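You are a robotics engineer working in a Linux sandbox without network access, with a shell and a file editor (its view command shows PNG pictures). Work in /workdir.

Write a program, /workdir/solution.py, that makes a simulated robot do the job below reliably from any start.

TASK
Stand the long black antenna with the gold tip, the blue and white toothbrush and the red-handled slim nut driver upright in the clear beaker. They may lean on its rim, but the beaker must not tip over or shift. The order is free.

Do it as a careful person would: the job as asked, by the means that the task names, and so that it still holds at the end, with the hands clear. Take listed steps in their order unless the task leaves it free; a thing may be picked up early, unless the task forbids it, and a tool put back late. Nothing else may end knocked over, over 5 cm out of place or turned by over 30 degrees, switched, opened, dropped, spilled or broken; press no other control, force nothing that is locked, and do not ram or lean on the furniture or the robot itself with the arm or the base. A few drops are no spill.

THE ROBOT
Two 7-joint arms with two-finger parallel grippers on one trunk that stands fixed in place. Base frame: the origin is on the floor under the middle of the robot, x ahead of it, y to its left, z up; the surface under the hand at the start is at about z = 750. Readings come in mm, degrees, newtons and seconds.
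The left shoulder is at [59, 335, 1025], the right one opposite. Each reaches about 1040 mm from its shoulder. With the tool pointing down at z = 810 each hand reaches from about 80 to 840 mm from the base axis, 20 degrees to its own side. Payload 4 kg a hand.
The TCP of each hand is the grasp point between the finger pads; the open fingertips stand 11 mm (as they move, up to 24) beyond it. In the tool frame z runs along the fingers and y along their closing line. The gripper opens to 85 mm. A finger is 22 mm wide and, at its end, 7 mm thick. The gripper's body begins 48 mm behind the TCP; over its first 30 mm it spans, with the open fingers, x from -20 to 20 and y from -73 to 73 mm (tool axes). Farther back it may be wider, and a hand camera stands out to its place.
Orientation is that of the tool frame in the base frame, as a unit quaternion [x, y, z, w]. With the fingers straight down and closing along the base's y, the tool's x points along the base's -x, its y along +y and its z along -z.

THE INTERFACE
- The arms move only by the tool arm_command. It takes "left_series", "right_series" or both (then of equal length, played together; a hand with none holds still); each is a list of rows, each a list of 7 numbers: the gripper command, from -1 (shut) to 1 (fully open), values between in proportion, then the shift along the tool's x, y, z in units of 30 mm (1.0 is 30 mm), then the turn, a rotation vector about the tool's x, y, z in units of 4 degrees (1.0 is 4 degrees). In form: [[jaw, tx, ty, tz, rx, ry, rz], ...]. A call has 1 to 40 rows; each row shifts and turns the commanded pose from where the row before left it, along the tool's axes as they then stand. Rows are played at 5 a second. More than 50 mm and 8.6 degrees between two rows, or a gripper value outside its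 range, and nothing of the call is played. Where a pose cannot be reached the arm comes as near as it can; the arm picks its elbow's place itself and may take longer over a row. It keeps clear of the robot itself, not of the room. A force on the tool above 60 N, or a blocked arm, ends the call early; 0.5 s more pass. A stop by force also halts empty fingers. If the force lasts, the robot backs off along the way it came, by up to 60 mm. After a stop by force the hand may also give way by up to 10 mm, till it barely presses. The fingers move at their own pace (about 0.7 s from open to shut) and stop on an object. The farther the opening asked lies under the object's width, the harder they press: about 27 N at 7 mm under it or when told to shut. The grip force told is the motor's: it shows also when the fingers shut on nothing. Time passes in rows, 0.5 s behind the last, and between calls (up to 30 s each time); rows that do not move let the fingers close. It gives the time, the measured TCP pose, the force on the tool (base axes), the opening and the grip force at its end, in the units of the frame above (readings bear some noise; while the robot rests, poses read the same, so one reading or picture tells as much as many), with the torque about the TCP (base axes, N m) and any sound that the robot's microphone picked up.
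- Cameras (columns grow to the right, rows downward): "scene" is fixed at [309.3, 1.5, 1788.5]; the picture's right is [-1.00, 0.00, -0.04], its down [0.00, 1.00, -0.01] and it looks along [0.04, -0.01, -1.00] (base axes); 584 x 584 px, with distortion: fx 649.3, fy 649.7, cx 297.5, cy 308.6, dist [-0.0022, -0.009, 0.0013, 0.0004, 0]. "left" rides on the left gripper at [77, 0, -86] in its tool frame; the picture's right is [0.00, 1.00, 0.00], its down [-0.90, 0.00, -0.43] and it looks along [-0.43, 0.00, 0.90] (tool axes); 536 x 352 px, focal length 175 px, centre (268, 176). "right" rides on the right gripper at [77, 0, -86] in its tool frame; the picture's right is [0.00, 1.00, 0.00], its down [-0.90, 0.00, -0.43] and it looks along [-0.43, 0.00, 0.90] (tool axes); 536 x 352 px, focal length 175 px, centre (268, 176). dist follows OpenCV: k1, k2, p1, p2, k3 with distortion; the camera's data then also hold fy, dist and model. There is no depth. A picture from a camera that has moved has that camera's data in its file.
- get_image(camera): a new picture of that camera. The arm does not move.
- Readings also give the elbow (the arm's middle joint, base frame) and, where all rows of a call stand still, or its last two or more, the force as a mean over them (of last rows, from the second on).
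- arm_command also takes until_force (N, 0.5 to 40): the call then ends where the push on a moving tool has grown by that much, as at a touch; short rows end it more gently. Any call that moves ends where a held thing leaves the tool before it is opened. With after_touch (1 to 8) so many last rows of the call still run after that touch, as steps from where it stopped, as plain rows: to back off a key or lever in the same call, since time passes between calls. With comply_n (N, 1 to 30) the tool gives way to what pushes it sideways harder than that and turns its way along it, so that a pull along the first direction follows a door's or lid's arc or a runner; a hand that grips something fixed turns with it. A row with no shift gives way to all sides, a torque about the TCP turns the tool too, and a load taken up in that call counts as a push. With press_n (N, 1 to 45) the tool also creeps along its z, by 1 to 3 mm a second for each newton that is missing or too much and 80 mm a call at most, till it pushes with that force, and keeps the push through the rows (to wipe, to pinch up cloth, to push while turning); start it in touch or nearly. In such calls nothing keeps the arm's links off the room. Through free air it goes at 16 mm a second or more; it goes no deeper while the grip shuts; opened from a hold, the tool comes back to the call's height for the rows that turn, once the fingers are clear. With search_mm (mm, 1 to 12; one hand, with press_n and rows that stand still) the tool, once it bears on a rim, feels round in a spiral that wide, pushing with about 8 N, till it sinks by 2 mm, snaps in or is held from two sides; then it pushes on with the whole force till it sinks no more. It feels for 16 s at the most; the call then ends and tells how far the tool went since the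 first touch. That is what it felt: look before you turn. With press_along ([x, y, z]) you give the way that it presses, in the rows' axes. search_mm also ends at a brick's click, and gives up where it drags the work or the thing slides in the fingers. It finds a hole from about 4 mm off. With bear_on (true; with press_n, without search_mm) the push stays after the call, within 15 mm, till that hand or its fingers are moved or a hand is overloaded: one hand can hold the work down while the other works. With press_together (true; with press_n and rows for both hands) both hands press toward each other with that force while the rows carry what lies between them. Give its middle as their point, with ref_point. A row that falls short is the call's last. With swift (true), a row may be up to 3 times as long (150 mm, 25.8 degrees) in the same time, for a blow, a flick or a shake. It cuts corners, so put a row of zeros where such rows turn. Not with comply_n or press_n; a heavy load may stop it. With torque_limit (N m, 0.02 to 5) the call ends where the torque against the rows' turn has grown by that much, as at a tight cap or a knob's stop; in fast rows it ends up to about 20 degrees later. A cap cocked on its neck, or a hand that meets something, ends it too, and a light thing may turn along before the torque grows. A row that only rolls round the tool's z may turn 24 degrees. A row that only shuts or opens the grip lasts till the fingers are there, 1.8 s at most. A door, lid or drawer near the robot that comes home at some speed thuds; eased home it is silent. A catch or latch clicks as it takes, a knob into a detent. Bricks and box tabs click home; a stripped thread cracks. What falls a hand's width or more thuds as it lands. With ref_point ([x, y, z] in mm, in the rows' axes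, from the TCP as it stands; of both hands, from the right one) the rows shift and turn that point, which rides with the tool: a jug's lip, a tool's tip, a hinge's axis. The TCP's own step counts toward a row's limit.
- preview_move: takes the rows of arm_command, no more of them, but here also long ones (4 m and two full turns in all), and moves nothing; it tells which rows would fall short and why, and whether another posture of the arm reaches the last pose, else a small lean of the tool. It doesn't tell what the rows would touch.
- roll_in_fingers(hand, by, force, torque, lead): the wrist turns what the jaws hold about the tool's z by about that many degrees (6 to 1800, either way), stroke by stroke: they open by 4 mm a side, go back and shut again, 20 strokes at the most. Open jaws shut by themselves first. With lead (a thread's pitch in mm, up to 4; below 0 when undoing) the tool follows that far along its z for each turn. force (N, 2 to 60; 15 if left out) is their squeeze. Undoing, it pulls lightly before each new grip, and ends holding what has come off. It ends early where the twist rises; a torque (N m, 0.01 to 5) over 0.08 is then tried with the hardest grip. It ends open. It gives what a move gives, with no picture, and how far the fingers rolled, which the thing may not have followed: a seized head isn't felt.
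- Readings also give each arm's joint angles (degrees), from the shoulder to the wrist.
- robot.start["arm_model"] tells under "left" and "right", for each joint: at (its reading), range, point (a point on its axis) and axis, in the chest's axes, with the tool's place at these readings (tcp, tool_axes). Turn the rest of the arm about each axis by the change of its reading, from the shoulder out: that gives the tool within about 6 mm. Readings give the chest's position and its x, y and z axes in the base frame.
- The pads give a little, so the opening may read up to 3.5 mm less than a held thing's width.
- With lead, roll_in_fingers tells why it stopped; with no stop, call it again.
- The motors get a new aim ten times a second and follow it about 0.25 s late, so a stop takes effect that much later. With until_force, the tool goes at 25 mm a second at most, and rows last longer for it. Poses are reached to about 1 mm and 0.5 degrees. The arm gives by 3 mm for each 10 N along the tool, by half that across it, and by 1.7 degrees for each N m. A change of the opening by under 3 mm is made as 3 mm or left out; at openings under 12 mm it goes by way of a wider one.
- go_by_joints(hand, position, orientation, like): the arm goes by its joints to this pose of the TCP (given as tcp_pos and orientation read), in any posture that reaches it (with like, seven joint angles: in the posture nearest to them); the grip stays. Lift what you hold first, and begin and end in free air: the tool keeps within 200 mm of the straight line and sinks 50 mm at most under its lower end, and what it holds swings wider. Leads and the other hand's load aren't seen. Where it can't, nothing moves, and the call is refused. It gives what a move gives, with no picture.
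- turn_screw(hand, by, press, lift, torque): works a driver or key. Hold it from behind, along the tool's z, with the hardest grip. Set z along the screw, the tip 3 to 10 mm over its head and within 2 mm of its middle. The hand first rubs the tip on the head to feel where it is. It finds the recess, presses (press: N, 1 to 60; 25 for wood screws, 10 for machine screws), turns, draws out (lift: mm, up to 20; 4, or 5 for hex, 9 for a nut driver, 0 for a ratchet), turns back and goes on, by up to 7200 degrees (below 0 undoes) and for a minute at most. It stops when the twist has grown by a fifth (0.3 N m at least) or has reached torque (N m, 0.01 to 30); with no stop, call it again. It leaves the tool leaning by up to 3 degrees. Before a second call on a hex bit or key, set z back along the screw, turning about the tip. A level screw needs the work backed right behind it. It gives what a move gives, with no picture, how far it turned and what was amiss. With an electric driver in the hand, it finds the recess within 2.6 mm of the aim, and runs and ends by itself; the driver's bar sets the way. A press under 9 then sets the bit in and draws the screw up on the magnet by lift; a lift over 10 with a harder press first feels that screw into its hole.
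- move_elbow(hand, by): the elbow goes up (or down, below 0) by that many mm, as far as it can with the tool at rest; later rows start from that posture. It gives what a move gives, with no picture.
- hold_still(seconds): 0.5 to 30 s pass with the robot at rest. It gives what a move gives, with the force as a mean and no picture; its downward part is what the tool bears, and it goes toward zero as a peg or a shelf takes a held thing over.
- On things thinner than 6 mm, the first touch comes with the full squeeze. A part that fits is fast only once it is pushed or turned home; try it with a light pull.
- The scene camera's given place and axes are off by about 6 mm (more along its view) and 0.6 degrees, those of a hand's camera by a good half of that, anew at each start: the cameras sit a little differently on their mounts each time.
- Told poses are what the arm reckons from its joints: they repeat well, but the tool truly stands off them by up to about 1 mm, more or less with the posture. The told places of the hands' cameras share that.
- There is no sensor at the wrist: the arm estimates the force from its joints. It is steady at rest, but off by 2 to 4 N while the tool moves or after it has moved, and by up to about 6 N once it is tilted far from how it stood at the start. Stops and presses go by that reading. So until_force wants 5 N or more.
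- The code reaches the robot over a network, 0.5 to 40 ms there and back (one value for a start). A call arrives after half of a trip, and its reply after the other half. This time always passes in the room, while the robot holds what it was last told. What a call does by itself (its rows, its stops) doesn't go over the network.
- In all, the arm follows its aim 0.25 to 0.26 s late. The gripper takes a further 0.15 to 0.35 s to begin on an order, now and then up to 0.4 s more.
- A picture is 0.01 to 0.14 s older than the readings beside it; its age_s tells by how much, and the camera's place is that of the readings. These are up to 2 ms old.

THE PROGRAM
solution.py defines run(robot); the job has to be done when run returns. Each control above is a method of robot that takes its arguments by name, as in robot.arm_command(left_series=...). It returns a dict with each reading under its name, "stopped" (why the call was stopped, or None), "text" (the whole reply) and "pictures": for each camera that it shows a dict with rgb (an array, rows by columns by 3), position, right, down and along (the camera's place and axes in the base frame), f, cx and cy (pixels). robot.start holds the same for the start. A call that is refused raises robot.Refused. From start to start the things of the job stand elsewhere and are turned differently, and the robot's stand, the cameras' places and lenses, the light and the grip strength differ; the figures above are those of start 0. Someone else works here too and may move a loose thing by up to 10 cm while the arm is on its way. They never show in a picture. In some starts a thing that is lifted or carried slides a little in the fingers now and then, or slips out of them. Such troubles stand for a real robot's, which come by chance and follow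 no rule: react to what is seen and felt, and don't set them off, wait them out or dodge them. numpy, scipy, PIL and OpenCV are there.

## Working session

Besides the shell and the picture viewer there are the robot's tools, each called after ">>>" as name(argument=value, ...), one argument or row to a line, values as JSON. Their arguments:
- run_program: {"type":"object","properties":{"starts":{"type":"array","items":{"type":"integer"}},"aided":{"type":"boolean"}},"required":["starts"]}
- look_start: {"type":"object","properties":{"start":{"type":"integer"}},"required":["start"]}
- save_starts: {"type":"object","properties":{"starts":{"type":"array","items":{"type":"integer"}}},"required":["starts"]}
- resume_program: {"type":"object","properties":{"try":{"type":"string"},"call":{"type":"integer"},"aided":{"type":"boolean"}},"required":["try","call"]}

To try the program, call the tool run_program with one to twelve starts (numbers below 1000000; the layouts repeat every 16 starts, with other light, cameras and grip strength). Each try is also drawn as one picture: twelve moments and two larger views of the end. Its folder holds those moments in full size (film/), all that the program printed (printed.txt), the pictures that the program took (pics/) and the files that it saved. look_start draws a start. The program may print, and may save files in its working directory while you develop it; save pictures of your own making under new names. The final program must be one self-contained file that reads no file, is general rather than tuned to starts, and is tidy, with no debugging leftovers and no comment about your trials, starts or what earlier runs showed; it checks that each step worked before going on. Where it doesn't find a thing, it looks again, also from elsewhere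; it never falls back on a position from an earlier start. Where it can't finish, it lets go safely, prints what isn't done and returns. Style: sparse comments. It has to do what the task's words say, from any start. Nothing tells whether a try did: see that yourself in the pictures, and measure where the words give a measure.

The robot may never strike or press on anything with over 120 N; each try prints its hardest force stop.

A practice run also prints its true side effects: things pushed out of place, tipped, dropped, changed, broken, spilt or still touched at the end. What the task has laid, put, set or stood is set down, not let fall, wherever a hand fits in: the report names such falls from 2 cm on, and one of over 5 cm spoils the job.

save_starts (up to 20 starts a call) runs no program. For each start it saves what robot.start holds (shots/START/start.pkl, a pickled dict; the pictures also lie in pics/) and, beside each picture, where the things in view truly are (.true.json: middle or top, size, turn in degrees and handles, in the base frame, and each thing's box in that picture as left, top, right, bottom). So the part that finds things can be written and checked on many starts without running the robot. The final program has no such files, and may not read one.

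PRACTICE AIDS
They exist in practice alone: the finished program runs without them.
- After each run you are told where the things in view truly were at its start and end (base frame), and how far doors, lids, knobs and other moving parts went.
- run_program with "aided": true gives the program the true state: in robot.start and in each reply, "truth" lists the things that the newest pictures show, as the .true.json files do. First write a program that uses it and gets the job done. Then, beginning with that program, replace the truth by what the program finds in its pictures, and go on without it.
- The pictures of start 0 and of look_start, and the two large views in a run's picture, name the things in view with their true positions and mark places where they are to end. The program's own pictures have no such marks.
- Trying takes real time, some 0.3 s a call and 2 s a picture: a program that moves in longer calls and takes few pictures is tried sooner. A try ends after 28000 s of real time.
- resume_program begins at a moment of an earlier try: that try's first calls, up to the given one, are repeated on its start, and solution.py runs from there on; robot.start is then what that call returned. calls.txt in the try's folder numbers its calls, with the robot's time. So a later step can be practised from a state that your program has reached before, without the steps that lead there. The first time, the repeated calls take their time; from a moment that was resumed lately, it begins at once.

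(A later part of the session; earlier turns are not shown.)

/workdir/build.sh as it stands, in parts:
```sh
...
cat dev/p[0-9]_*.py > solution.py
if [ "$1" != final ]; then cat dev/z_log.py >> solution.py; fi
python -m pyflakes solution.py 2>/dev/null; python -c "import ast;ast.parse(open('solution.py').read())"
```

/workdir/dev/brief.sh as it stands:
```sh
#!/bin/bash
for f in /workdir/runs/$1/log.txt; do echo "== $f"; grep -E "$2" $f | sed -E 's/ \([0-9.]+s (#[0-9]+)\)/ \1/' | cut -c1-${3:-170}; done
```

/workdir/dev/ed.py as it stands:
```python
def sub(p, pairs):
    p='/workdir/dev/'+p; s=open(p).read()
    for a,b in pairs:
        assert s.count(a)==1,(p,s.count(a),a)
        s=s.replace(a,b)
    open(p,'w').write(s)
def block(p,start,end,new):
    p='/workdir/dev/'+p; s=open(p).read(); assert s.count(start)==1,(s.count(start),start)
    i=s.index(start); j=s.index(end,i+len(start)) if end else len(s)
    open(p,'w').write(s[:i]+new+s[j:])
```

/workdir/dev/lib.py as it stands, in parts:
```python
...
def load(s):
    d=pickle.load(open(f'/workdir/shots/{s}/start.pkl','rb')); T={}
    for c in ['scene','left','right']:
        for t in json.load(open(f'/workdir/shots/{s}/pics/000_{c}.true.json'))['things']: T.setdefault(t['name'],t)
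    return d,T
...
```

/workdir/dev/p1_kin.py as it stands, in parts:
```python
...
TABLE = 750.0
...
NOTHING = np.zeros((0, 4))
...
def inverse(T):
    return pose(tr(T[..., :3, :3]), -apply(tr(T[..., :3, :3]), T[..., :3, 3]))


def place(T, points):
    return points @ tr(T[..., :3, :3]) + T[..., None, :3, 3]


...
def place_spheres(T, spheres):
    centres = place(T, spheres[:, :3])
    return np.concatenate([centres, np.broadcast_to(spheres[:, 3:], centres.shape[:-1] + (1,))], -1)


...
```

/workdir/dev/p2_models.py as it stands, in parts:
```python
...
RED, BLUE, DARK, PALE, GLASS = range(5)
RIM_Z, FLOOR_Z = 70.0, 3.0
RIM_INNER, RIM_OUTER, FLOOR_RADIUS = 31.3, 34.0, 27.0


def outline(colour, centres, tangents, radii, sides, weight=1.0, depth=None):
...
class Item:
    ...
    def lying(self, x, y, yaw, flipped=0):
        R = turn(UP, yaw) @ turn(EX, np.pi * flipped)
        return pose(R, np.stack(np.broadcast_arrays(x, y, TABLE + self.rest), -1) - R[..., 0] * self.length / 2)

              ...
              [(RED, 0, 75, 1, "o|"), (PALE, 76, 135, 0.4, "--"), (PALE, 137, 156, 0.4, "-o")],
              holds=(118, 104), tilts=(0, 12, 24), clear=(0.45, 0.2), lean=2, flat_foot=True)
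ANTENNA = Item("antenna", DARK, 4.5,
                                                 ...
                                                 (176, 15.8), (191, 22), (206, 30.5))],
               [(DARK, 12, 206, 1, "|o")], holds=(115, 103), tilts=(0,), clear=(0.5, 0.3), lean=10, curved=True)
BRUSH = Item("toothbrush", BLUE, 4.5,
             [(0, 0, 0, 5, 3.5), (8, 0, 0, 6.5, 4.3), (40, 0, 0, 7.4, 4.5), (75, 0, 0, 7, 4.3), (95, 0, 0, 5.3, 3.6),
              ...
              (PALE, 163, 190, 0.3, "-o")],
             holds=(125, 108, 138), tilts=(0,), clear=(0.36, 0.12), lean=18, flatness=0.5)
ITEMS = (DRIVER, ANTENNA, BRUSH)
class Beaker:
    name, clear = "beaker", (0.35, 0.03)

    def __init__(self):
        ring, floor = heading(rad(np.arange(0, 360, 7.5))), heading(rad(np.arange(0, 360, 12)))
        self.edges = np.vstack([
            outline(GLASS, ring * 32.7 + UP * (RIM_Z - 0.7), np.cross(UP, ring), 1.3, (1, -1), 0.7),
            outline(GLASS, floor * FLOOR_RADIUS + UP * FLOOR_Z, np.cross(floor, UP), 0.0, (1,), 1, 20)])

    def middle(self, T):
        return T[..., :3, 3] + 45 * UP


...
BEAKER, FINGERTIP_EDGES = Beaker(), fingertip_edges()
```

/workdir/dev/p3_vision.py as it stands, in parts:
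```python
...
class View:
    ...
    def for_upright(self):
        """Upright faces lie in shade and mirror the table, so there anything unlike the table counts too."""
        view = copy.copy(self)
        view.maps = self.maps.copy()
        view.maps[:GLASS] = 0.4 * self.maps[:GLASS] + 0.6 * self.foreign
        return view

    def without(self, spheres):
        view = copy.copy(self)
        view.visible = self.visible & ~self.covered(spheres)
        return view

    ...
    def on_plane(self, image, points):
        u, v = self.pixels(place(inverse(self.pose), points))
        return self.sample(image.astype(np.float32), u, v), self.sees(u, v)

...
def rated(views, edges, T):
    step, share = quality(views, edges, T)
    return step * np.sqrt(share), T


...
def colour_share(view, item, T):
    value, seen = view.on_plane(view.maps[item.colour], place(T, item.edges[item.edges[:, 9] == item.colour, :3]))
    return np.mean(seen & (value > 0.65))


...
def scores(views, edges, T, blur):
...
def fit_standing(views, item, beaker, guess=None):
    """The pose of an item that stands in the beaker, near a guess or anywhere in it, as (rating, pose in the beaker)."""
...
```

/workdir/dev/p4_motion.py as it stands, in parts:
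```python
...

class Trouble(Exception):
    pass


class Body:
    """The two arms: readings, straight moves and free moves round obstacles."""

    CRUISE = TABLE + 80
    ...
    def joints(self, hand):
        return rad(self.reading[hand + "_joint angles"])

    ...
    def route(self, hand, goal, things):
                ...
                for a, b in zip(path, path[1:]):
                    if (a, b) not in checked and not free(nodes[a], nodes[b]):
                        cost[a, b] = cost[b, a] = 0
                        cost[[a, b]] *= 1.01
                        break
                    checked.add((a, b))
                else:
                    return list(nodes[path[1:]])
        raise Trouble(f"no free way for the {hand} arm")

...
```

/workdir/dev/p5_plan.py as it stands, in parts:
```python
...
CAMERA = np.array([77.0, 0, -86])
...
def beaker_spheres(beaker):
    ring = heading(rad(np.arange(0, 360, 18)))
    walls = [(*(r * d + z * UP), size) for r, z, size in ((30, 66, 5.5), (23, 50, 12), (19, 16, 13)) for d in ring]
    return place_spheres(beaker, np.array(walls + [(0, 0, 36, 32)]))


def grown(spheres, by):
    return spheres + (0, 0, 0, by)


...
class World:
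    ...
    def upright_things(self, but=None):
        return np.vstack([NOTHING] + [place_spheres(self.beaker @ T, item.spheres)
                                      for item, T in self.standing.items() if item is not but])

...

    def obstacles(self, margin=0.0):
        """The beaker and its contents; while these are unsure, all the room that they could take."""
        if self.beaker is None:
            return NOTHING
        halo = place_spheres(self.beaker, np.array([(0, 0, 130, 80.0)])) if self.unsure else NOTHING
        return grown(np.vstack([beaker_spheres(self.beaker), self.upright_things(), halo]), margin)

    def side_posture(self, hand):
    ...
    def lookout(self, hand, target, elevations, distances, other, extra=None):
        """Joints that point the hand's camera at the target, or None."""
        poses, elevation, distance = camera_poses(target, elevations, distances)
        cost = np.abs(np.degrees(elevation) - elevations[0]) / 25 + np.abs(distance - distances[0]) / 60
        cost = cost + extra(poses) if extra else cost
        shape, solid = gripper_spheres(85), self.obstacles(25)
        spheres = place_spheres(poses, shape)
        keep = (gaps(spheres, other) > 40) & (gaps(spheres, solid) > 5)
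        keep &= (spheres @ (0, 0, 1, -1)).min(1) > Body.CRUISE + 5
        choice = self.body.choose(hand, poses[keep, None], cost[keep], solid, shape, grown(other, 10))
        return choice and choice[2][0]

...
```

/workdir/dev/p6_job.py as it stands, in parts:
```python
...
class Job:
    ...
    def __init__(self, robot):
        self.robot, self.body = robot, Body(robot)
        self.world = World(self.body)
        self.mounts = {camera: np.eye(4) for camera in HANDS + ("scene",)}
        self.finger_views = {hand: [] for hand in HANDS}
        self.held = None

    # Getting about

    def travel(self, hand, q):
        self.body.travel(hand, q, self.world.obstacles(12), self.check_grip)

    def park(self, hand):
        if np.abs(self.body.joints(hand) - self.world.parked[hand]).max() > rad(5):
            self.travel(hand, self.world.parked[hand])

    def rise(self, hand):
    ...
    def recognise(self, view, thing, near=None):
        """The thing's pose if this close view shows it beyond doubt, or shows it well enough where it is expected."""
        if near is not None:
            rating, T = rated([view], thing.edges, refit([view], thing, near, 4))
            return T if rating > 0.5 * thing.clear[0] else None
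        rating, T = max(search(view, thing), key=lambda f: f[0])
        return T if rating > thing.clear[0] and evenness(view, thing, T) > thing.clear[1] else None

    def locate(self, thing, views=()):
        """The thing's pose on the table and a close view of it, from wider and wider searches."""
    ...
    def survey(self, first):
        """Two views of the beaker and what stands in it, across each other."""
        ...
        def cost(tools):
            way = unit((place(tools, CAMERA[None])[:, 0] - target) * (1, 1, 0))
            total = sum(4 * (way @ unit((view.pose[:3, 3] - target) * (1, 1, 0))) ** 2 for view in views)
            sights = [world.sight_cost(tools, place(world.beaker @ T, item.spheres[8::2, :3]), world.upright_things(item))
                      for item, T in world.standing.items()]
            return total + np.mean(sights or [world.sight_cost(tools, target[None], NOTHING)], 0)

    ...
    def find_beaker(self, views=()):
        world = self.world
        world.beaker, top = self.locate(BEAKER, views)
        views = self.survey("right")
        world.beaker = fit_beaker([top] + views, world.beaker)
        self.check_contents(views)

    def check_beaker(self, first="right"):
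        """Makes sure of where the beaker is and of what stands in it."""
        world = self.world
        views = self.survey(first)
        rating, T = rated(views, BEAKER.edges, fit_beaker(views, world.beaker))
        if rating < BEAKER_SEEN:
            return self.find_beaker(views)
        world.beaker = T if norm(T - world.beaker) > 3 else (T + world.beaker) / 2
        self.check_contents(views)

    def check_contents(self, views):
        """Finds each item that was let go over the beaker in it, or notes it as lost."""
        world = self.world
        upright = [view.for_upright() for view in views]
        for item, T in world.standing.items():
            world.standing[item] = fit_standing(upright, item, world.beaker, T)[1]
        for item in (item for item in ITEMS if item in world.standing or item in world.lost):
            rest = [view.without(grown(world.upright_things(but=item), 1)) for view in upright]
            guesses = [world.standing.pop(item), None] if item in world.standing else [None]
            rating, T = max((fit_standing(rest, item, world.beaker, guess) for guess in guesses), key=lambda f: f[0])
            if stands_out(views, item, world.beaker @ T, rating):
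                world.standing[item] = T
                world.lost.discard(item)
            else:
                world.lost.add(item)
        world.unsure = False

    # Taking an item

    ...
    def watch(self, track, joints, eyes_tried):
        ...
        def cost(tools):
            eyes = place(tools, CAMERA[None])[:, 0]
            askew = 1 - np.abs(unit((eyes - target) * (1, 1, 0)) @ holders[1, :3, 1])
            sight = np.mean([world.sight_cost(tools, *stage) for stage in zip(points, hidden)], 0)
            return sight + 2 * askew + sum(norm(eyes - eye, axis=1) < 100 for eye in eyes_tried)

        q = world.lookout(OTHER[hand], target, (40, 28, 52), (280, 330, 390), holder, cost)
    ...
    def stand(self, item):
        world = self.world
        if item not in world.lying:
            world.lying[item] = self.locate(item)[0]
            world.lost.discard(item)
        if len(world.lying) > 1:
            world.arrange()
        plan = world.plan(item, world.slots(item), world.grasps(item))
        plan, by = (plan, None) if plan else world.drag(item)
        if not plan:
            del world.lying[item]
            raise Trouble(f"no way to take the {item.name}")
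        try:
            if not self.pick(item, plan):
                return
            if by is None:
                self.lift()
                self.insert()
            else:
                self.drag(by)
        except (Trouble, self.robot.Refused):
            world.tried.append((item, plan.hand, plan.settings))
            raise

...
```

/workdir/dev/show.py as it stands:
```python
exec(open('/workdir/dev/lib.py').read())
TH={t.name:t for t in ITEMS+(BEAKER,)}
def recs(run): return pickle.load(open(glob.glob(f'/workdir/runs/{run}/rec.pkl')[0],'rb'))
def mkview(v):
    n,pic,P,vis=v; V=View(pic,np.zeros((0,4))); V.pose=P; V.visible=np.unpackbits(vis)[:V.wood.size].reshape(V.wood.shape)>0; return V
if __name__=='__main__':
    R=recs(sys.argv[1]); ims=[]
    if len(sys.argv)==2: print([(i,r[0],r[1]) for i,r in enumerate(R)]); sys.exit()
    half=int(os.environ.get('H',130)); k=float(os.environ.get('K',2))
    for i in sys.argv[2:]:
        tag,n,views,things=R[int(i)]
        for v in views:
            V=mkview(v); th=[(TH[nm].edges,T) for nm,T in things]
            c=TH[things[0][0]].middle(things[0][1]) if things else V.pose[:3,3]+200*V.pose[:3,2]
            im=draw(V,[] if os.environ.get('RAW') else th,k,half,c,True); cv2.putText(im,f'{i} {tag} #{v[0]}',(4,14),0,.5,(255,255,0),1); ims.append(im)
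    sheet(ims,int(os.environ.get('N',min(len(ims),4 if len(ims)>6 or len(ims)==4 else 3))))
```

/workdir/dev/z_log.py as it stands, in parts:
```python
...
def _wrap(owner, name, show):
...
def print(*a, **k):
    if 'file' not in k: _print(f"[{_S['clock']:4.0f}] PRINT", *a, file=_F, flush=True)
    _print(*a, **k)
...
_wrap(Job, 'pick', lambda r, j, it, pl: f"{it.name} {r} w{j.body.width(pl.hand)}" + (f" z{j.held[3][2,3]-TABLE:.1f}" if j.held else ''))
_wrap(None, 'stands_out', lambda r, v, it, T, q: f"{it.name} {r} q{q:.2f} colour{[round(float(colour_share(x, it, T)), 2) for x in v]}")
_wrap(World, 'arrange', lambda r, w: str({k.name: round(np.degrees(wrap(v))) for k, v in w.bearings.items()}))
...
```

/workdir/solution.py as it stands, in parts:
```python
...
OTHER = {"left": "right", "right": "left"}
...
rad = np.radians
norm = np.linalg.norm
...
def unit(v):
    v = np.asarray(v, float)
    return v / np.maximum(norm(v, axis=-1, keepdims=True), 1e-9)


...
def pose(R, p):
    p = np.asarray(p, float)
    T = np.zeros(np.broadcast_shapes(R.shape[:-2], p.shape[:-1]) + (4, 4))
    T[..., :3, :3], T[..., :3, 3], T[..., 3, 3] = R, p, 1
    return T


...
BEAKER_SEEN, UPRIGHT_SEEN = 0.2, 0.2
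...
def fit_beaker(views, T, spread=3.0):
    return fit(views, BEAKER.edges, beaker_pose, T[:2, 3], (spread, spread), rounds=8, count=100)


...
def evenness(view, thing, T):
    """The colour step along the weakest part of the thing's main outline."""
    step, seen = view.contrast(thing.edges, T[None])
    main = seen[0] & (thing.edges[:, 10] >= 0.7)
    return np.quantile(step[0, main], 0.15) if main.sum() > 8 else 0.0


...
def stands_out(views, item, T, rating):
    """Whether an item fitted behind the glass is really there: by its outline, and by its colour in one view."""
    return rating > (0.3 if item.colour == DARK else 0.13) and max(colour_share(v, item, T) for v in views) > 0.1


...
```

```bash
cd /workdir && RAW=1 H=100 K=3 N=2 python dev/show.py 015_start105 29 && cp pics/a.png pics/b.png && RAW=1 H=100 K=3 N=2 python dev/show.py 015_start101 28 && python -c "
import cv2,numpy as np
a=cv2.imread('pics/b.png');b=cv2.imread('pics/a.png');print(a.shape,b.shape);cv2.imwrite('pics/a.png',np.vstack([a,b]))"; cat dev/lib.py
```

```text
(600, 1200, 3) (600, 1200, 3)
import pickle,json,time,glob,sys,os
for f in sorted(glob.glob('/workdir/dev/p[0-9]_*.py')): exec(compile(open(f).read(),f,'exec'))
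np.set_printoptions(precision=2,suppress=True,linewidth=170)
class Fake:
    class Refused(Exception): pass
    def __init__(s,start): s.start=start
def load(s):
    d=pickle.load(open(f'/workdir/shots/{s}/start.pkl','rb')); T={}
    for c in ['scene','left','right']:
        for t in json.load(open(f'/workdir/shots/{s}/pics/000_{c}.true.json'))['things']: T.setdefault(t['name'],t)
    return d,T
TN={'nut driver':'nut driver','toothbrush':'toothbrush','antenna':'long antenna'}
def true_lying(it,t):
    yaw=rad(t['yaw']); c=np.array(t['centre'],float)
    if it.curved: yaw+=np.pi; c=c-np.cross(UP,heading(yaw))*16
    return it.lying(c[0],c[1],yaw)
def draw(view,items,k=3,half=70,centre=None,mask=False):
    u,v=view.pixels(place(inverse(view.pose),np.array([centre]))); u,v=int(u[0]),int(v[0])
    rgb=view.picture['rgb'].copy()
    if mask: rgb[~view.visible]=rgb[~view.visible]//2+np.uint8([0,0,90])
    u=int(np.clip(u,0,rgb.shape[1]));v=int(np.clip(v,0,rgb.shape[0]))
    im=cv2.copyMakeBorder(rgb,half,half,half,half,0)[v:v+2*half,u:u+2*half]
    im=cv2.resize(im,None,fx=k,fy=k,interpolation=cv2.INTER_CUBIC)
    for e,T in items:
        T=inverse(view.pose)@T; c=place(T,e[:,:3]); al=e[:,3:6]@T[:3,:3].T; ray=unit(c); ac=unit(np.cross(al,ray))
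        n=np.where(e[:,6:7]==0,np.cross(ray,ac),ac*e[:,6:7]); up=(ac@T[:3,2])**2
        r=np.where(e[:,6]==0,e[:,7],np.sqrt(e[:,7]**2*(1-up)+e[:,8]**2*up))
        for a,b in zip(*view.pixels(c+n*r[:,None])):
            if abs(a)<3000 and abs(b)<3000: cv2.circle(im,(int((a-u+half+.5)*k),int((b-v+half+.5)*k)),1,(0,255,0),-1)
    return im
def sheet(ims,n,path='/workdir/pics/a.png'):
    ims=ims+[ims[0]*0]*(-len(ims)%n)
    cv2.imwrite(path,np.vstack([np.hstack(ims[i:i+n]) for i in range(0,len(ims),n)])[...,::-1])
```

View /workdir/pics/a.png

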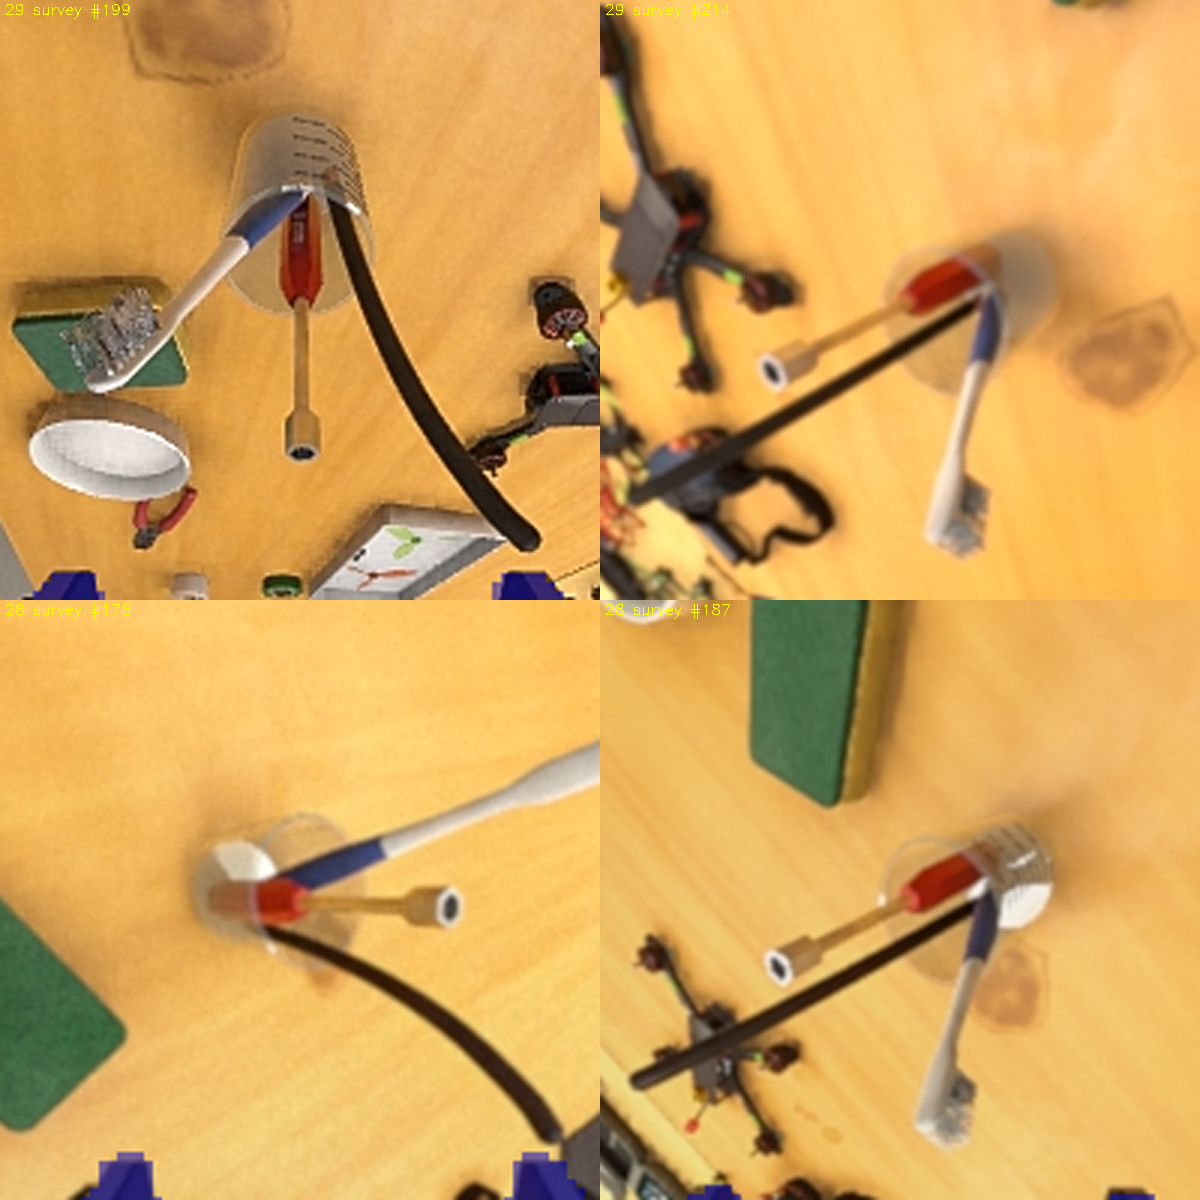

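```bash
cd /workdir && ls runs | tr '\n' ' '; cat > /tmp/s1.py <<'E'
import sys
sys.argv=[sys.argv[0]]+sys.argv[1:]
part=int(sys.argv[1]); __name__='x'
exec(open('/workdir/dev/show.py').read())
out=[]
runs=sorted(os.path.basename(os.path.dirname(p)) for p in glob.glob('/workdir/runs/01[2-9]_*/rec.pkl'))
for run in runs[part::2]:
    for k,(tag,n,views,things) in enumerate(recs(run)):
        if tag!='survey': continue
        V=[mkview(v) for v in views]; th={nm:T for nm,T in things}; B=th.pop('beaker')
        up=[v.for_upright() for v in V]
        for item in ITEMS:
            others=np.vstack([NOTHING]+[place_spheres(T,TH[nm].spheres) for nm,T in th.items() if nm!=item.name])
            rest=[v.without(grown(others,1)) for v in up]
            gs=[None]+([inverse(B)@th[item.name]] if item.name in th else [])
            q,T=max((fit_standing(rest,item,B,g) for g in gs),key=lambda f:f[0])
            out.append((run,k,item.name,item.name in th,q,B@T,others))
pickle.dump(out,open(f'/tmp/s1_{part}.pkl','wb'))
E
(OMP_NUM_THREADS=1 python /tmp/s1.py 0 & OMP_NUM_THREADS=1 python /tmp/s1.py 1; wait) 2>&1 | tail
```

```text
002_start0 004_start2 005_start0 006_start10 006_start15 006_start2 006_start4 006_start5 006_start9 007_start1 007_start2 008_start1 008_start2 009_start2 010_start1 010_start2 011_start13 011_start2 011_start6 012_start0 012_start3 012_start4 013_start11 013_start12 013_start3 013_start4 013_start7 014_start13 014_start2 015_start101 015_start102 015_start104 015_start105 015_start106 015_start110 015_start111 015_start112 
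```

```bash
cd /workdir && cat > /tmp/s2.py <<'E'
__name__='x'
exec(open('/workdir/dev/show.py').read())
D=pickle.load(open('/tmp/s1_0.pkl','rb'))+pickle.load(open('/tmp/s1_1.pkl','rb'))
C={}
rows={}
for run,k,nm,pres,q,T,others in D:
    if run not in C: C={run:recs(run)}
    V=[mkview(v) for v in C[run][k][2]]; item=TH[nm]
    if (run,k,nm) in (('015_start105',29,'toothbrush'),('015_start101',28,'toothbrush')): pres=True
    if run=='015_start105' and k>29: continue
    cols=[];ups=[]
    for v in V:
        r=v.without(grown(others,1))
        e=item.edges[item.edges[:,9]==item.colour,:3]
        e=e[place(T,e)[:,2]>TABLE+40]
        val,seen=r.on_plane(r.maps[item.colour],place(T,e))
        cols.append(np.quantile(val*seen,.6))
        u=r.for_upright()
        hi=item.edges[place(T,item.edges[:,:3])[:,2]>TABLE+60]
        ups.append(rated([u],hi,T)[0])
    rows.setdefault((nm,pres),[]).append((q,max(cols),min(cols),max(ups),min(ups),run,k))
for key in sorted(rows):
    r=rows[key]; a=np.array([x[:5] for x in r],float)
    print(key,len(r)); print('  min',a.min(0),' p10',np.quantile(a,.1,0),'p90',np.quantile(a,.9,0),' max',a.max(0))
    s=sorted(r,reverse=not key[1])[:5]
    for x in s: print('     ',np.array(x[:5],float),x[5:])
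E
OMP_NUM_THREADS=1 python /tmp/s2.py
```

```text
('antenna', False) 36
  min [0.06 0.   0.   0.05 0.  ]  p10 [0.07 0.   0.   0.09 0.  ] p90 [0.13 0.85 0.1  0.21 0.09]  max [0.16 0.91 0.33 0.38 0.12]
      [0.16 0.84 0.   0.19 0.12] ('015_start104', 11)
      [0.15 0.23 0.   0.38 0.01] ('015_start112', 11)
      [0.14 0.07 0.02 0.2  0.1 ] ('014_start13', 31)
      [0.14 0.62 0.   0.21 0.  ] ('013_start4', 12)
      [0.13 0.35 0.   0.19 0.02] ('015_start102', 12)
('antenna', True) 34
  min [0.37 1.   0.   0.32 0.22]  p10 [0.55 1.   1.   0.63 0.41] p90 [0.74 1.   1.   0.84 0.76]  max [0.77 1.   1.   0.85 0.79]
      [0.37 1.   1.   0.32 0.3 ] ('015_start104', 30)
      [0.39 1.   1.   0.55 0.22] ('015_start110', 33)
      [0.48 1.   1.   0.61 0.38] ('013_start4', 33)
      [0.55 1.   1.   0.62 0.44] ('015_start102', 19)
      [0.56 1.   1.   0.76 0.47] ('013_start4', 25)
('nut driver', False) 21
  min [0.06 0.   0.   0.02 0.  ]  p10 [0.06 0.   0.   0.02 0.01] p90 [0.11 0.   0.   0.11 0.05]  max [0.12 0.01 0.   0.19 0.07]
      [0.12 0.   0.   0.17 0.02] ('013_start11', 8)
      [0.11 0.   0.   0.1  0.04] ('014_start2', 41)
      [0.11 0.   0.   0.06 0.  ] ('014_start2', 59)
      [0.11 0.   0.   0.19 0.01] ('015_start101', 1)
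      [0.09 0.   0.   0.04 0.03] ('013_start11', 13)
('nut driver', True) 49
  min [ 0.16  0.    0.    0.17 -0.  ]  p10 [0.23 0.99 0.   0.24 0.12] p90 [0.33 1.   1.   0.34 0.26]  max [0.36 1.   1.   0.44 0.31]
      [0.16 1.   0.   0.2  0.12] ('013_start4', 33)
      [0.18 1.   0.   0.17 0.15] ('013_start7', 38)
      [ 0.2   0.    0.    0.28 -0.  ] ('013_start11', 44)
      [0.23 1.   0.   0.28 0.11] ('015_start112', 26)
      [0.23 1.   0.99 0.28 0.21] ('015_start106', 11)
('toothbrush', False) 54
  min [ 0.02  0.    0.    0.03 -0.02]  p10 [ 0.04  0.    0.    0.04 -0.  ] p90 [0.15 0.12 0.   0.24 0.09]  max [0.18 0.35 0.   0.33 0.17]
      [0.18 0.   0.   0.23 0.16] ('015_start102', 19)
      [0.17 0.   0.   0.18 0.16] ('015_start101', 21)
      [0.16 0.2  0.   0.29 0.  ] ('015_start101', 1)
      [0.16 0.   0.   0.18 0.17] ('015_start112', 18)
      [0.15 0.15 0.   0.33 0.01] ('013_start11', 8)
('toothbrush', True) 16
  min [ 0.27  0.43  0.    0.36 -0.01]  p10 [0.29 0.53 0.   0.4  0.07] p90 [0.41 0.98 0.6  0.58 0.43]  max [0.48 1.   0.96 0.64 0.51]
      [0.27 0.52 0.44 0.36 0.31] ('015_start105', 29)
      [0.27 0.54 0.32 0.38 0.34] ('014_start13', 66)
      [0.3  0.75 0.29 0.46 0.28] ('015_start102', 26)
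      [0.3  0.77 0.   0.46 0.31] ('015_start104', 30)
      [0.31 0.77 0.02 0.5  0.24] ('015_start110', 33)
```

```bash
cd /workdir && ls runs/015_start105 && sed -n '66,75p;214,222p' runs/015_start105/calls.txt | cut -c1-420; ls runs/015_start105/pics | sed -n '1,5p'; ls runs/015_start105/pics | wc -l
```

```text
calls.txt
film
film.png
log.txt
pics
printed.txt
rec.pkl
solution.py
66 138.8 s get_image
67 142.5 s arm_command
68 143.6 s arm_command
69 145.5 s arm_command
70 146.4 s arm_command
71 147.7 s arm_command
72 150.4 s arm_command
73 157.6 s go_by_joints
74 159.5 s go_by_joints
75 161.3 s go_by_joints
214 421.9 s get_image
215 426.8 s go_by_joints
216 428.7 s go_by_joints
217 430.7 s go_by_joints
218 432.7 s go_by_joints
219 434.6 s go_by_joints
220 436.6 s go_by_joints
221 436.6 s get_image
222 436.6 s get_image
000_left.json
000_left.png
000_right.json
000_right.png
000_scene.json
246
```

```bash
cd /workdir && grep -n get_image runs/015_start105/calls.txt | sed -n '24,50p' | tr '\n' ';'; ls runs/015_start105/pics/*scene.png; RAW=1 H=150 K=1.3 N=4 python dev/show.py 015_start105 30 31 32 33 34 35 36 37
```

```text
131:131 264.2 s get_image;144:144 292.0 s get_image;159:159 319.1 s get_image;163:163 329.9 s get_image;165:165 331.9 s get_image;167:167 333.3 s get_image;180:180 360.4 s get_image;182:182 362.5 s get_image;184:184 366.1 s get_image;199:199 396.6 s get_image;214:214 421.9 s get_image;221:221 436.6 s get_image;222:222 436.6 s get_image;223:223 436.7 s get_image;229:229 450.5 s get_image;232:232 457.1 s get_image;241:241 476.4 s get_image;249:249 496.1 s get_image;253:253 502.8 s get_image;257:257 507.6 s get_image;268:268 528.2 s get_image;277:277 545.4 s get_image;284:284 561.5 s get_image;290:290 575.3 s get_image;293:293 583.2 s get_image;298:298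 591.9 s get_image;299:299 591.9 s get_image;runs/015_start105/pics/000_scene.png
runs/015_start105/pics/263_scene.png
runs/015_start105/pics/345_scene.png
runs/015_start105/pics/431_scene.png
runs/015_start105/pics/512_scene.png
runs/015_start105/pics/533_scene.png
runs/015_start105/pics/575_scene.png
```

View /workdir/pics/a.png

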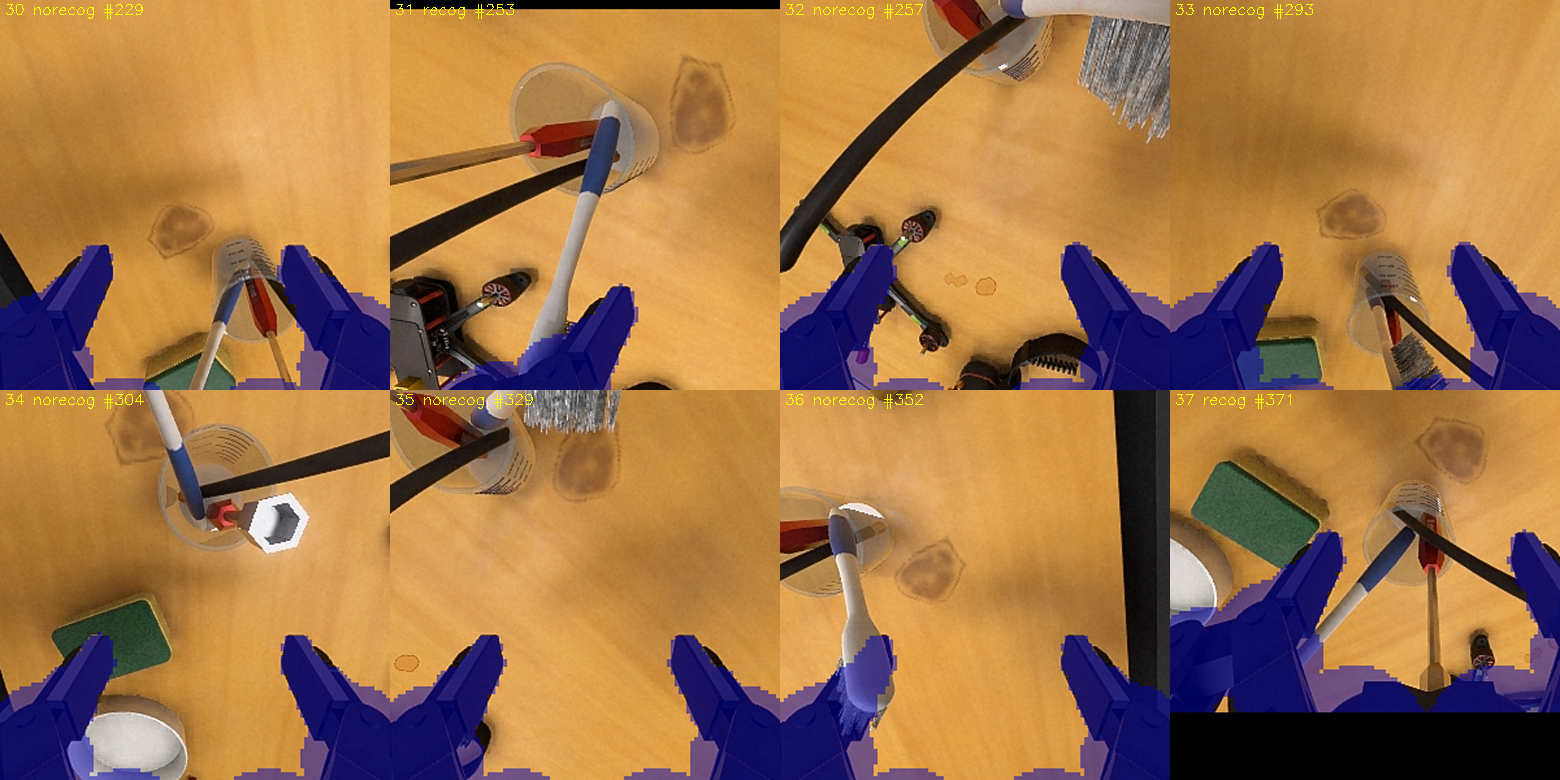

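```bash
cd /workdir && python - <<'E'
exec(open('dev/ed.py').read())
block('p3_vision.py','def colour_share(view, item, T):','def scores(', '''def presence(views, item, T, rating):
    """How sure it is that an item fitted behind the glass is there: by its outline, and its colour in the best view."""
    band = place(T, item.edges[item.edges[:, 9] == item.colour, :3])
    band = band[band[:, 2] > min(TABLE + 40, band[:, 2].mean())]
    return rating + max(np.quantile(np.prod(v.on_plane(v.maps[item.colour], band), 0), 0.6) for v in views) / 4


''')
E
cat > /tmp/s3.py <<'E'
__name__='x'
exec(open('/workdir/dev/show.py').read())
D=pickle.load(open('/tmp/s1_0.pkl','rb'))+pickle.load(open('/tmp/s1_1.pkl','rb'))
C={}
rows={}
for run,k,nm,pres,q,T,others in D:
    if run not in C: C={run:recs(run)}
    V=[mkview(v) for v in C[run][k][2]]; item=TH[nm]
    if (run,k,nm) in (('015_start105',29,'toothbrush'),('015_start101',28,'toothbrush')): pres=True
    if run=='015_start105' and k>29: continue
    rows.setdefault((nm,pres),[]).append((round(float(presence(V,item,T,q)),2),run[4:],k))
for key in sorted(rows): print(key,len(rows[key]),sorted(rows[key],reverse=not key[1])[:4])
E
OMP_NUM_THREADS=1 python /tmp/s3.py
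```

```text
('antenna', False) 36 [(0.37, 'start104', 11), (0.34, 'start104', 1), (0.33, 'start11', 13), (0.32, 'start4', 1)]
('antenna', True) 34 [(0.62, 'start104', 30), (0.64, 'start110', 33), (0.73, 'start4', 33), (0.8, 'start102', 19)]
('nut driver', False) 21 [(0.12, 'start2', 41), (0.12, 'start11', 8), (0.11, 'start2', 59), (0.11, 'start101', 1)]
('nut driver', True) 49 [(0.41, 'start4', 33), (0.43, 'start7', 38), (0.44, 'start11', 44), (0.48, 'start106', 11)]
('toothbrush', False) 54 [(0.22, 'start110', 15), (0.21, 'start101', 1), (0.19, 'start11', 8), (0.18, 'start13', 31)]
('toothbrush', True) 16 [(0.4, 'start105', 29), (0.41, 'start13', 66), (0.47, 'start101', 28), (0.48, 'start102', 26)]
```

```bash
cd /workdir && python - <<'E'
exec(open('dev/ed.py').read())
sub('p2_models.py',[
("clear=(0.45, 0.2)","clear=Marks(0.45, 0.2, 0.28)"),
("holds=(115, 103), tilts=(0,), clear=(0.5, 0.3), lean=10, curved=True)","\n               holds=(115, 103), tilts=(0,), clear=Marks(0.5, 0.3, 0.5), lean=10, curved=True)"),
('''[(DARK, 12, 206, 1, "|o")], \n''','''[(DARK, 12, 206, 1, "|o")],\n'''),
("clear=(0.36, 0.12)","clear=Marks(0.36, 0.12, 0.31)"),
('''name, clear = "beaker", (0.35, 0.03)''','''name, clear = "beaker", Marks(0.35, 0.03, None)'''),
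('''RIM_INNER, RIM_OUTER, FLOOR_RADIUS = 31.3, 34.0, 27.0
''','''RIM_INNER, RIM_OUTER, FLOOR_RADIUS = 31.3, 34.0, 27.0
Marks = namedtuple("Marks", "rating evenness presence")
'''),
])
sub('p5_plan.py',[
('''    def obstacles(self, margin=0.0):
        """The beaker and its contents; while these are unsure, all the room that they could take."""
        if self.beaker is None:
            return NOTHING
        halo = place_spheres(self.beaker, np.array([(0, 0, 130, 80.0)])) if self.unsure else NOTHING
        return grown(np.vstack([beaker_spheres(self.beaker), self.upright_things(), halo]), margin)
''','''    def obstacles(self):
        return NOTHING if self.beaker is None else np.vstack([beaker_spheres(self.beaker), self.upright_things()])

    def keep_out(self, margin):
        """The beaker and its contents; while an item's place is in doubt, all the room that it could take there."""
        halo = place_spheres(self.beaker, np.array([(0, 0, 135, 88.0)])) if self.unsure or self.lost else NOTHING
        return grown(np.vstack([self.obstacles(), halo]), margin)
'''),
("self.obstacles(25)","self.keep_out(25)"),
])
sub('p4_motion.py',[
('''class Trouble(Exception):
    pass
''','''class Trouble(Exception):
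    pass


class Barred(Trouble):
    pass
'''),
('raise Trouble(f"no free way','raise Barred(f"no free way'),
])
sub('p6_job.py',[
("self.world.obstacles(12)","self.world.keep_out(12)"),
("        self.held = None\n\n    # Getting","        self.held, self.missed_from = None, []\n\n    # Getting"),
('''        if np.abs(self.body.joints(hand) - self.world.parked[hand]).max() > rad(5):
            self.travel(hand, self.world.parked[hand])
''','''        parked = self.world.parked
        if np.abs(self.body.joints(hand) - parked[hand]).max() < rad(5):
            return
        try:
            self.travel(hand, parked[hand])
        except Barred:
            self.travel(OTHER[hand], parked[OTHER[hand]])
            self.travel(hand, parked[hand])
'''),
("0.5 * thing.clear[0]","0.5 * thing.clear.rating"),
("rating > thing.clear[0] and evenness(view, thing, T) > thing.clear[1]","rating > thing.clear.rating and evenness(view, thing, T) > thing.clear.evenness"),
('''            way = unit((place(tools, CAMERA[None])[:, 0] - target) * (1, 1, 0))
            total = sum(4 * (way @ unit((view.pose[:3, 3] - target) * (1, 1, 0))) ** 2 for view in views)
''','''            eyes = place(tools, CAMERA[None])[:, 0]
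            way = unit((eyes - target) * (1, 1, 0))
            total = sum(4 * (way @ unit((view.pose[:3, 3] - target) * (1, 1, 0))) ** 2 for view in views)
            total += sum(2 * (norm(eyes - eye, axis=1) < 120) for eye in self.missed_from)
'''),
('''        """Makes sure of where the beaker is and of what stands in it."""
        world = self.world
        views = self.survey(first)
        rating, T = rated(views, BEAKER.edges, fit_beaker(views, world.beaker))
        if rating < BEAKER_SEEN:
            return self.find_beaker(views)
        world.beaker = T if norm(T - world.beaker) > 3 else (T + world.beaker) / 2
        self.check_contents(views)
''','''        """Makes sure of where the beaker is and of what stands in it, looking twice if something is missing."""
        world = self.world
        for _ in range(2):
            expected, views = set(world.standing), self.survey(first)
            rating, T = rated(views, BEAKER.edges, fit_beaker(views, world.beaker))
            if rating < BEAKER_SEEN:
                world.unsure = True
                self.find_beaker(views)
            else:
                world.beaker = T if norm(T - world.beaker) > 3 else (T + world.beaker) / 2
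                self.check_contents(views)
            if expected.issubset(world.standing):
                break
'''),
("if stands_out(views, item, world.beaker @ T, rating):","if presence(views, item, world.beaker @ T, rating) > item.clear.presence:"),
('''                world.lost.add(item)
        world.unsure = False
''','''                world.lost.add(item)
        world.unsure = False
        self.missed_from = self.missed_from + [view.pose[:3, 3] for view in views] if world.lost else []
'''),
('''        if item not in world.lying:
            world.lying[item] = self.locate(item)[0]
            world.lost.discard(item)
''','''        if item not in world.lying:
            # A lost item that is not found on the table is looked for in the beaker again.
            world.unsure = item in world.lost
            world.lying[item] = self.locate(item)[0]
            world.lost.discard(item)
            world.unsure = False
'''),
])
sub('z_log.py',[
('''_wrap(None, 'stands_out', lambda r, v, it, T, q: f"{it.name} {r} q{q:.2f} colour{[round(float(colour_share(x, it, T)), 2) for x in v]}")''',
 '''_wrap(None, 'presence', lambda r, v, it, T, q: f"{it.name} {r > it.clear.presence} {r:.2f} q{q:.2f}")'''),
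])
E
./build.sh; grep -n "obstacles(" solution.py; dev/brief.sh '015_start1[01][0-46]' "PRINT|STOP.*(held|block|above)|NONE|False|near=False" 150 | head -70
```

```text
972:        own = np.vstack([self.obstacles(), self.flat_things()]) * (1, 1, 0, 1) + (0, 0, TABLE, 0)
984:    def obstacles(self):
990:        return grown(np.vstack([self.obstacles(), halo]), margin)
1011:        solid, flat, clutter = self.obstacles(), self.flat_things(item), self.clutter()
1074:        solid = self.obstacles()
1103:        T, slots, solid, options = self.lying[item], self.slots(item), self.obstacles(), []
1388:        way = body.choose(hand, path[None], np.zeros(1), world.obstacles(), gripper_spheres(8), world.beside_parked(hand))
== /workdir/runs/015_start101/log.txt
[  82] recognise nut driver NONE  #31
[  88] pick nut driver False w85.2 #36
[ 115] insertion near=False 0.5 foot[  0.  -13.7   6.3] lean2.0@-90 #47
[ 136] fit_held nut driver wide=False q0.43 0.40 d[-2.8  0.  -0.3] r[-0.  0. -0.] mid[ 352.2 -191.7  931.3] foot[ 352.6 -191.2  853.3] lean0.5@-128  #
[ 138] fit_held nut driver wide=False q0.41 0.35 d[-0.5  0.  -0.9] r[-0.  -0.4 -0. ] mid[ 332.5 -260.8  919. ] foot[ 332.2 -260.9  841. ] lean0.3@31  
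[ 142] fit_held nut driver wide=False q0.39 0.38 d[-0.1  0.  -0.3] r[-0.   0.1 -0. ] mid[ 334.  -259.2  877.1] foot[ 333.9 -258.7  799.1] lean0.4@-87 
[ 218] insertion near=False 2.0 foot[13.7  2.5  6.7] lean10.7@-25 #100
[ 239] fit_held antenna wide=False q0.55 0.52 d[ 0.7 -0.  -0.5] r[ 6.1  0.3 -0. ] mid[ 398.8 -191.9  959.7] foot[ 395.2 -188.8  856.8] lean1.7@-43  #1
[ 241] fit_held antenna wide=False q0.61 0.51 d[-1.7  0.   1.1] r[-8.8 -0.5 -0. ] mid[ 354.3 -244.6  942.9] foot[ 349.9 -243.7  840. ] lean1.7@2  #113
[ 246] fit_held antenna wide=False q0.67 0.64 d[-4.3  0.  -0.1] r[-3.3 -0.2 -0. ] mid[ 353.3 -243.8  897.3] foot[ 348.9 -242.2  794.4] lean1.7@-16  #1
[ 317] insertion near=False 1.7 foot[-2.6  4.5  6.8] lean14.4@120 #152
[ 332] fit_held toothbrush wide=False q0.46 0.44 d[ 0.  -0.  -1.3] r[0.  0.9 0. ] mid[ 367.7 -170.4  949.9] foot[ 374.6 -179.5  855.6] lean6.9@127  #1
[ 334] fit_held toothbrush wide=False q0.44 0.42 d[ 0.2 -0.  -1. ] r[0.  0.3 0. ] mid[ 318.7 -220.2  935. ] foot[ 325.  -230.2  840.8] lean7.2@122  #1
[ 338] fit_held toothbrush wide=False q0.38 0.36 d[-1.3 -0.  -0.7] r[0.  0.1 0. ] mid[ 321.5 -224.4  892.3] foot[ 327.4 -234.6  798. ] lean7.1@120  #1
[ 395] stands_out toothbrush False q0.32 colour[0.09, 0.0] #187
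[ 522] PRINT Setback: the toothbrush was not found
[ 642] PRINT Setback: the toothbrush was not found
[ 761] PRINT Setback: the toothbrush was not found
[ 880] PRINT Setback: the toothbrush was not found
[1000] PRINT Setback: the toothbrush was not found
[1120] PRINT Setback: the toothbrush was not found
[1240] PRINT Setback: the toothbrush was not found
[1360] PRINT Setback: the toothbrush was not found
[1478] PRINT Setback: the toothbrush was not found
[1597] PRINT Setback: the toothbrush was not found
[1717] PRINT Setback: the toothbrush was not found
[1724] PRINT Not done, not seen standing in the beaker: toothbrush
== /workdir/runs/015_start102/log.txt
[ 123] insertion near=False 0.4 foot[  4.7 -12.9   6.3] lean2.0@-70 #53
[ 142] fit_held nut driver wide=False q0.28 0.27 d[ 1.9 -0.   0.3] r[0.  0.3 0. ] mid[605.9 -71.6 935.9] foot[605.8 -70.8 857.9] lean0.6@-87  #63
[ 144] fit_held nut driver wide=False q0.51 0.39 d[ 3.   0.  -1.6] r[0.  0.2 0. ] mid[ 593.8 -142.8  922.1] foot[ 593.7 -142.3  844.1] lean0.4@-79  #6
[ 149] fit_held nut driver wide=False q0.52 0.50 d[-0.7  0.   0.6] r[ 0.  -0.4  0. ] mid[ 593.4 -141.1  876.7] foot[ 593.2 -141.1  798.7] lean0.2@-1  
[ 219] insertion near=False 3.2 foot[10.9  7.7  6.6] lean10.3@35 #104
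[ 240] fit_held antenna wide=False q0.62 0.45 d[ 3.6  0.  -0.8] r[10.5  0.3 -0. ] mid[582.1 -51.  962.6] foot[577.8 -53.3 859.7] lean1.7@27  #114
[ 242] fit_held antenna wide=False q0.55 0.47 d[ 0.7  0.  -0.1] r[-7.2  0.1 -0. ] mid[ 601.4 -111.2  944.5] foot[ 598.6 -113.9  841.6] lean1.3@45  #11
[ 248] fit_held antenna wide=False q0.48 0.42 d[ 3.5  0.  -0.5] r[-0.9 -0.1  0. ] mid[ 601.7 -112.2  905.5] foot[ 599.4 -115.4  802.5] lean1.3@60  #11
[ 320] insertion near=False 2.6 foot[-5.2  0.   6.8] lean14.4@180 #155
[ 344] fit_held toothbrush wide=False q0.49 0.46 d[ 2.   0.  -0.7] r[-0.1  0.7 -0. ] mid[541.2 -59.9 952.3] foot[552.9 -58.8 858. ] lean7.1@-174  #164
[ 346] fit_held toothbrush wide=False q0.41 0.40 d[ 1.   0.  -0.7] r[-0.1  0.7 -0. ] mid[ 559.  -127.9  935.4] foot[ 570.5 -126.8  841.1] lean7.0@-175
[ 350] fit_held toothbrush wide=False q0.31 0.30 d[ 1.  -0.  -0.1] r[-0.   0.9 -0. ] mid[ 564.3 -126.4  894.3] foot[ 575.9 -124.8  800.1] lean7.1@-172
[ 415] PRINT All three stand in the beaker.
== /workdir/runs/015_start104/log.txt
[ 115] insertion near=False 0.5 foot[  4.7 -12.9   6.3] lean2.0@-70 #53
[ 133] fit_held nut driver wide=False q0.54 0.31 d[-1.   0.   0.5] r[ 0.  -2.1 -0. ] mid[ 646.  -123.   932.7] foot[ 646.8 -125.2  854.7] lean1.7@110 
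[ 135] fit_held nut driver wide=False q0.34 0.27 d[ 0.5 -0.  -1.1] r[ 0.  -0.4  0. ] mid[ 670.1 -189.9  919.9] foot[ 670.4 -190.1  841.9] lean0.3@141 
[ 140] fit_held nut driver wide=False q0.33 0.32 d[0.5 0.  0.2] r[0.  0.2 0. ] mid[ 669.4 -187.6  877.8] foot[ 669.  -187.   799.8] lean0.5@-53  #65
[ 211] insertion near=False 2.2 foot[ 8.6 10.2  6.6] lean10.3@50 #101
[ 236] fit_held antenna wide=False q0.56 0.48 d[ 2.1  0.  -0.2] r[ 5.   0.2 -0. ] mid[ 638.1 -101.2  961. ] foot[ 634.6 -104.4  858.1] lean1.7@42  #11
[ 238] fit_held antenna wide=False q0.51 0.45 d[-0.6  0.   0. ] r[-6.7 -0.  -0. ] mid[ 677.2 -157.9  942.4] foot[ 674.4 -161.1  839.5] lean1.5@53  #11
[ 243] fit_held antenna wide=False q0.41 0.40 d[-3.4 -0.   0.1] r[-4.9 -0.5  0. ] mid[ 677.  -158.7  898.4] foot[ 674.  -162.5  795.5] lean1.7@56  #11
[ 322]   STOP 154 arm_command stopped in row 5 (left hand): the held thing left the tool; the commanded p | None
[ 322] PRINT Setback: the toothbrush is not in the fingers
[ 360] stands_out toothbrush False q0.10 colour[0.0, 0.0] #175
[ 420] insertion near=False 2.6 foot[-3.1  7.5  7. ] lean17.4@-165 #207
[ 442] fit_held toothbrush wide=False q0.49 0.46 d[ 1.6  0.  -0.5] r[-0.  -0.4 -0. ] mid[ 598.4 -113.6  950.9] foot[ 612.6 -110.2  857.1] lean8.8@-167
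[ 444] fit_held toothbrush wide=False q0.38 0.38 d[-0.1 -0.   0.4] r[-0.1  0.1  0. ] mid[ 632.9 -174.7  933.8] foot[ 646.9 -171.1  839.9] lean8.8@-165
[ 448] fit_held toothbrush wide=False q0.31 0.30 d[-0.4  0.   0.2] r[-0.1  0.5 -0. ] mid[ 640.1 -171.6  893. ] foot[ 653.9 -167.4  799.2] lean8.7@-163
[ 506] PRINT All three stand in the beaker.
== /workdir/runs/015_start106/log.txt
[  96] insertion near=False 0.6 foot[-8.8 10.5  6.3] lean2.0@130 #38
[ 120] fit_held nut driver wide=False q0.62 0.46 d[-1.6  0.   0.9] r[ 0. -2.  0.] mid[416.8  18.8 932.1] foot[417.   15.8 854.1] lean2.2@95  #51
[ 122] fit_held nut driver wide=False q0.55 0.43 d[-1.3  0.   1. ] r[ 0.  -1.7  0. ] mid[411.6 -51.3 918. ] foot[411.7 -54.1 840. ] lean2.1@92  #53
[ 127] fit_held nut driver wide=False q0.50 0.47 d[0.7 0.  2. ] r[ 0.  -1.2 -0. ] mid[411.2 -49.  877.4] foot[411.5 -50.7 799.5] lean1.3@99  #56
[ 210] insertion near=False 3.1 foot[ -8.6 -10.2   6.6] lean10.3@-130 #100
[ 229] fit_held antenna wide=False q0.52 0.37 d[-0.5  0.   0.9] r[ 0.4 -1.6 -0. ] mid[ 447.2 -135.8  958.3] foot[ 448.5 -130.2  855.4] lean2.6@-89  #1
[ 231] fit_held antenna wide=False q0.56 0.52 d[-0.8 -0.  -0.1] r[-4.5 -0.3 -0. ] mid[407.2 -76.5 943.2] foot[410.7 -73.3 840.3] lean1.9@-125  #112
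[ 236] fit_held antenna wide=False q0.48 0.47 d[ 0.6  0.  -0.2] r[-0.8  0.1 -0. ] mid[407.6 -76.5 902.7] foot[411.1 -73.8 799.8] lean1.6@-132  #115
[ 315] insertion near=False 1.8 foot[5.2 0.  6.8] lean14.4@0 #155
[ 337] fit_held toothbrush wide=False q0.29 0.28 d[-0.1 -0.  -0.4] r[0.  0.6 0. ] mid[ 467.7 -129.7  949.9] foot[ 456.4 -130.4  855.5] lean6.8@3  #166
```

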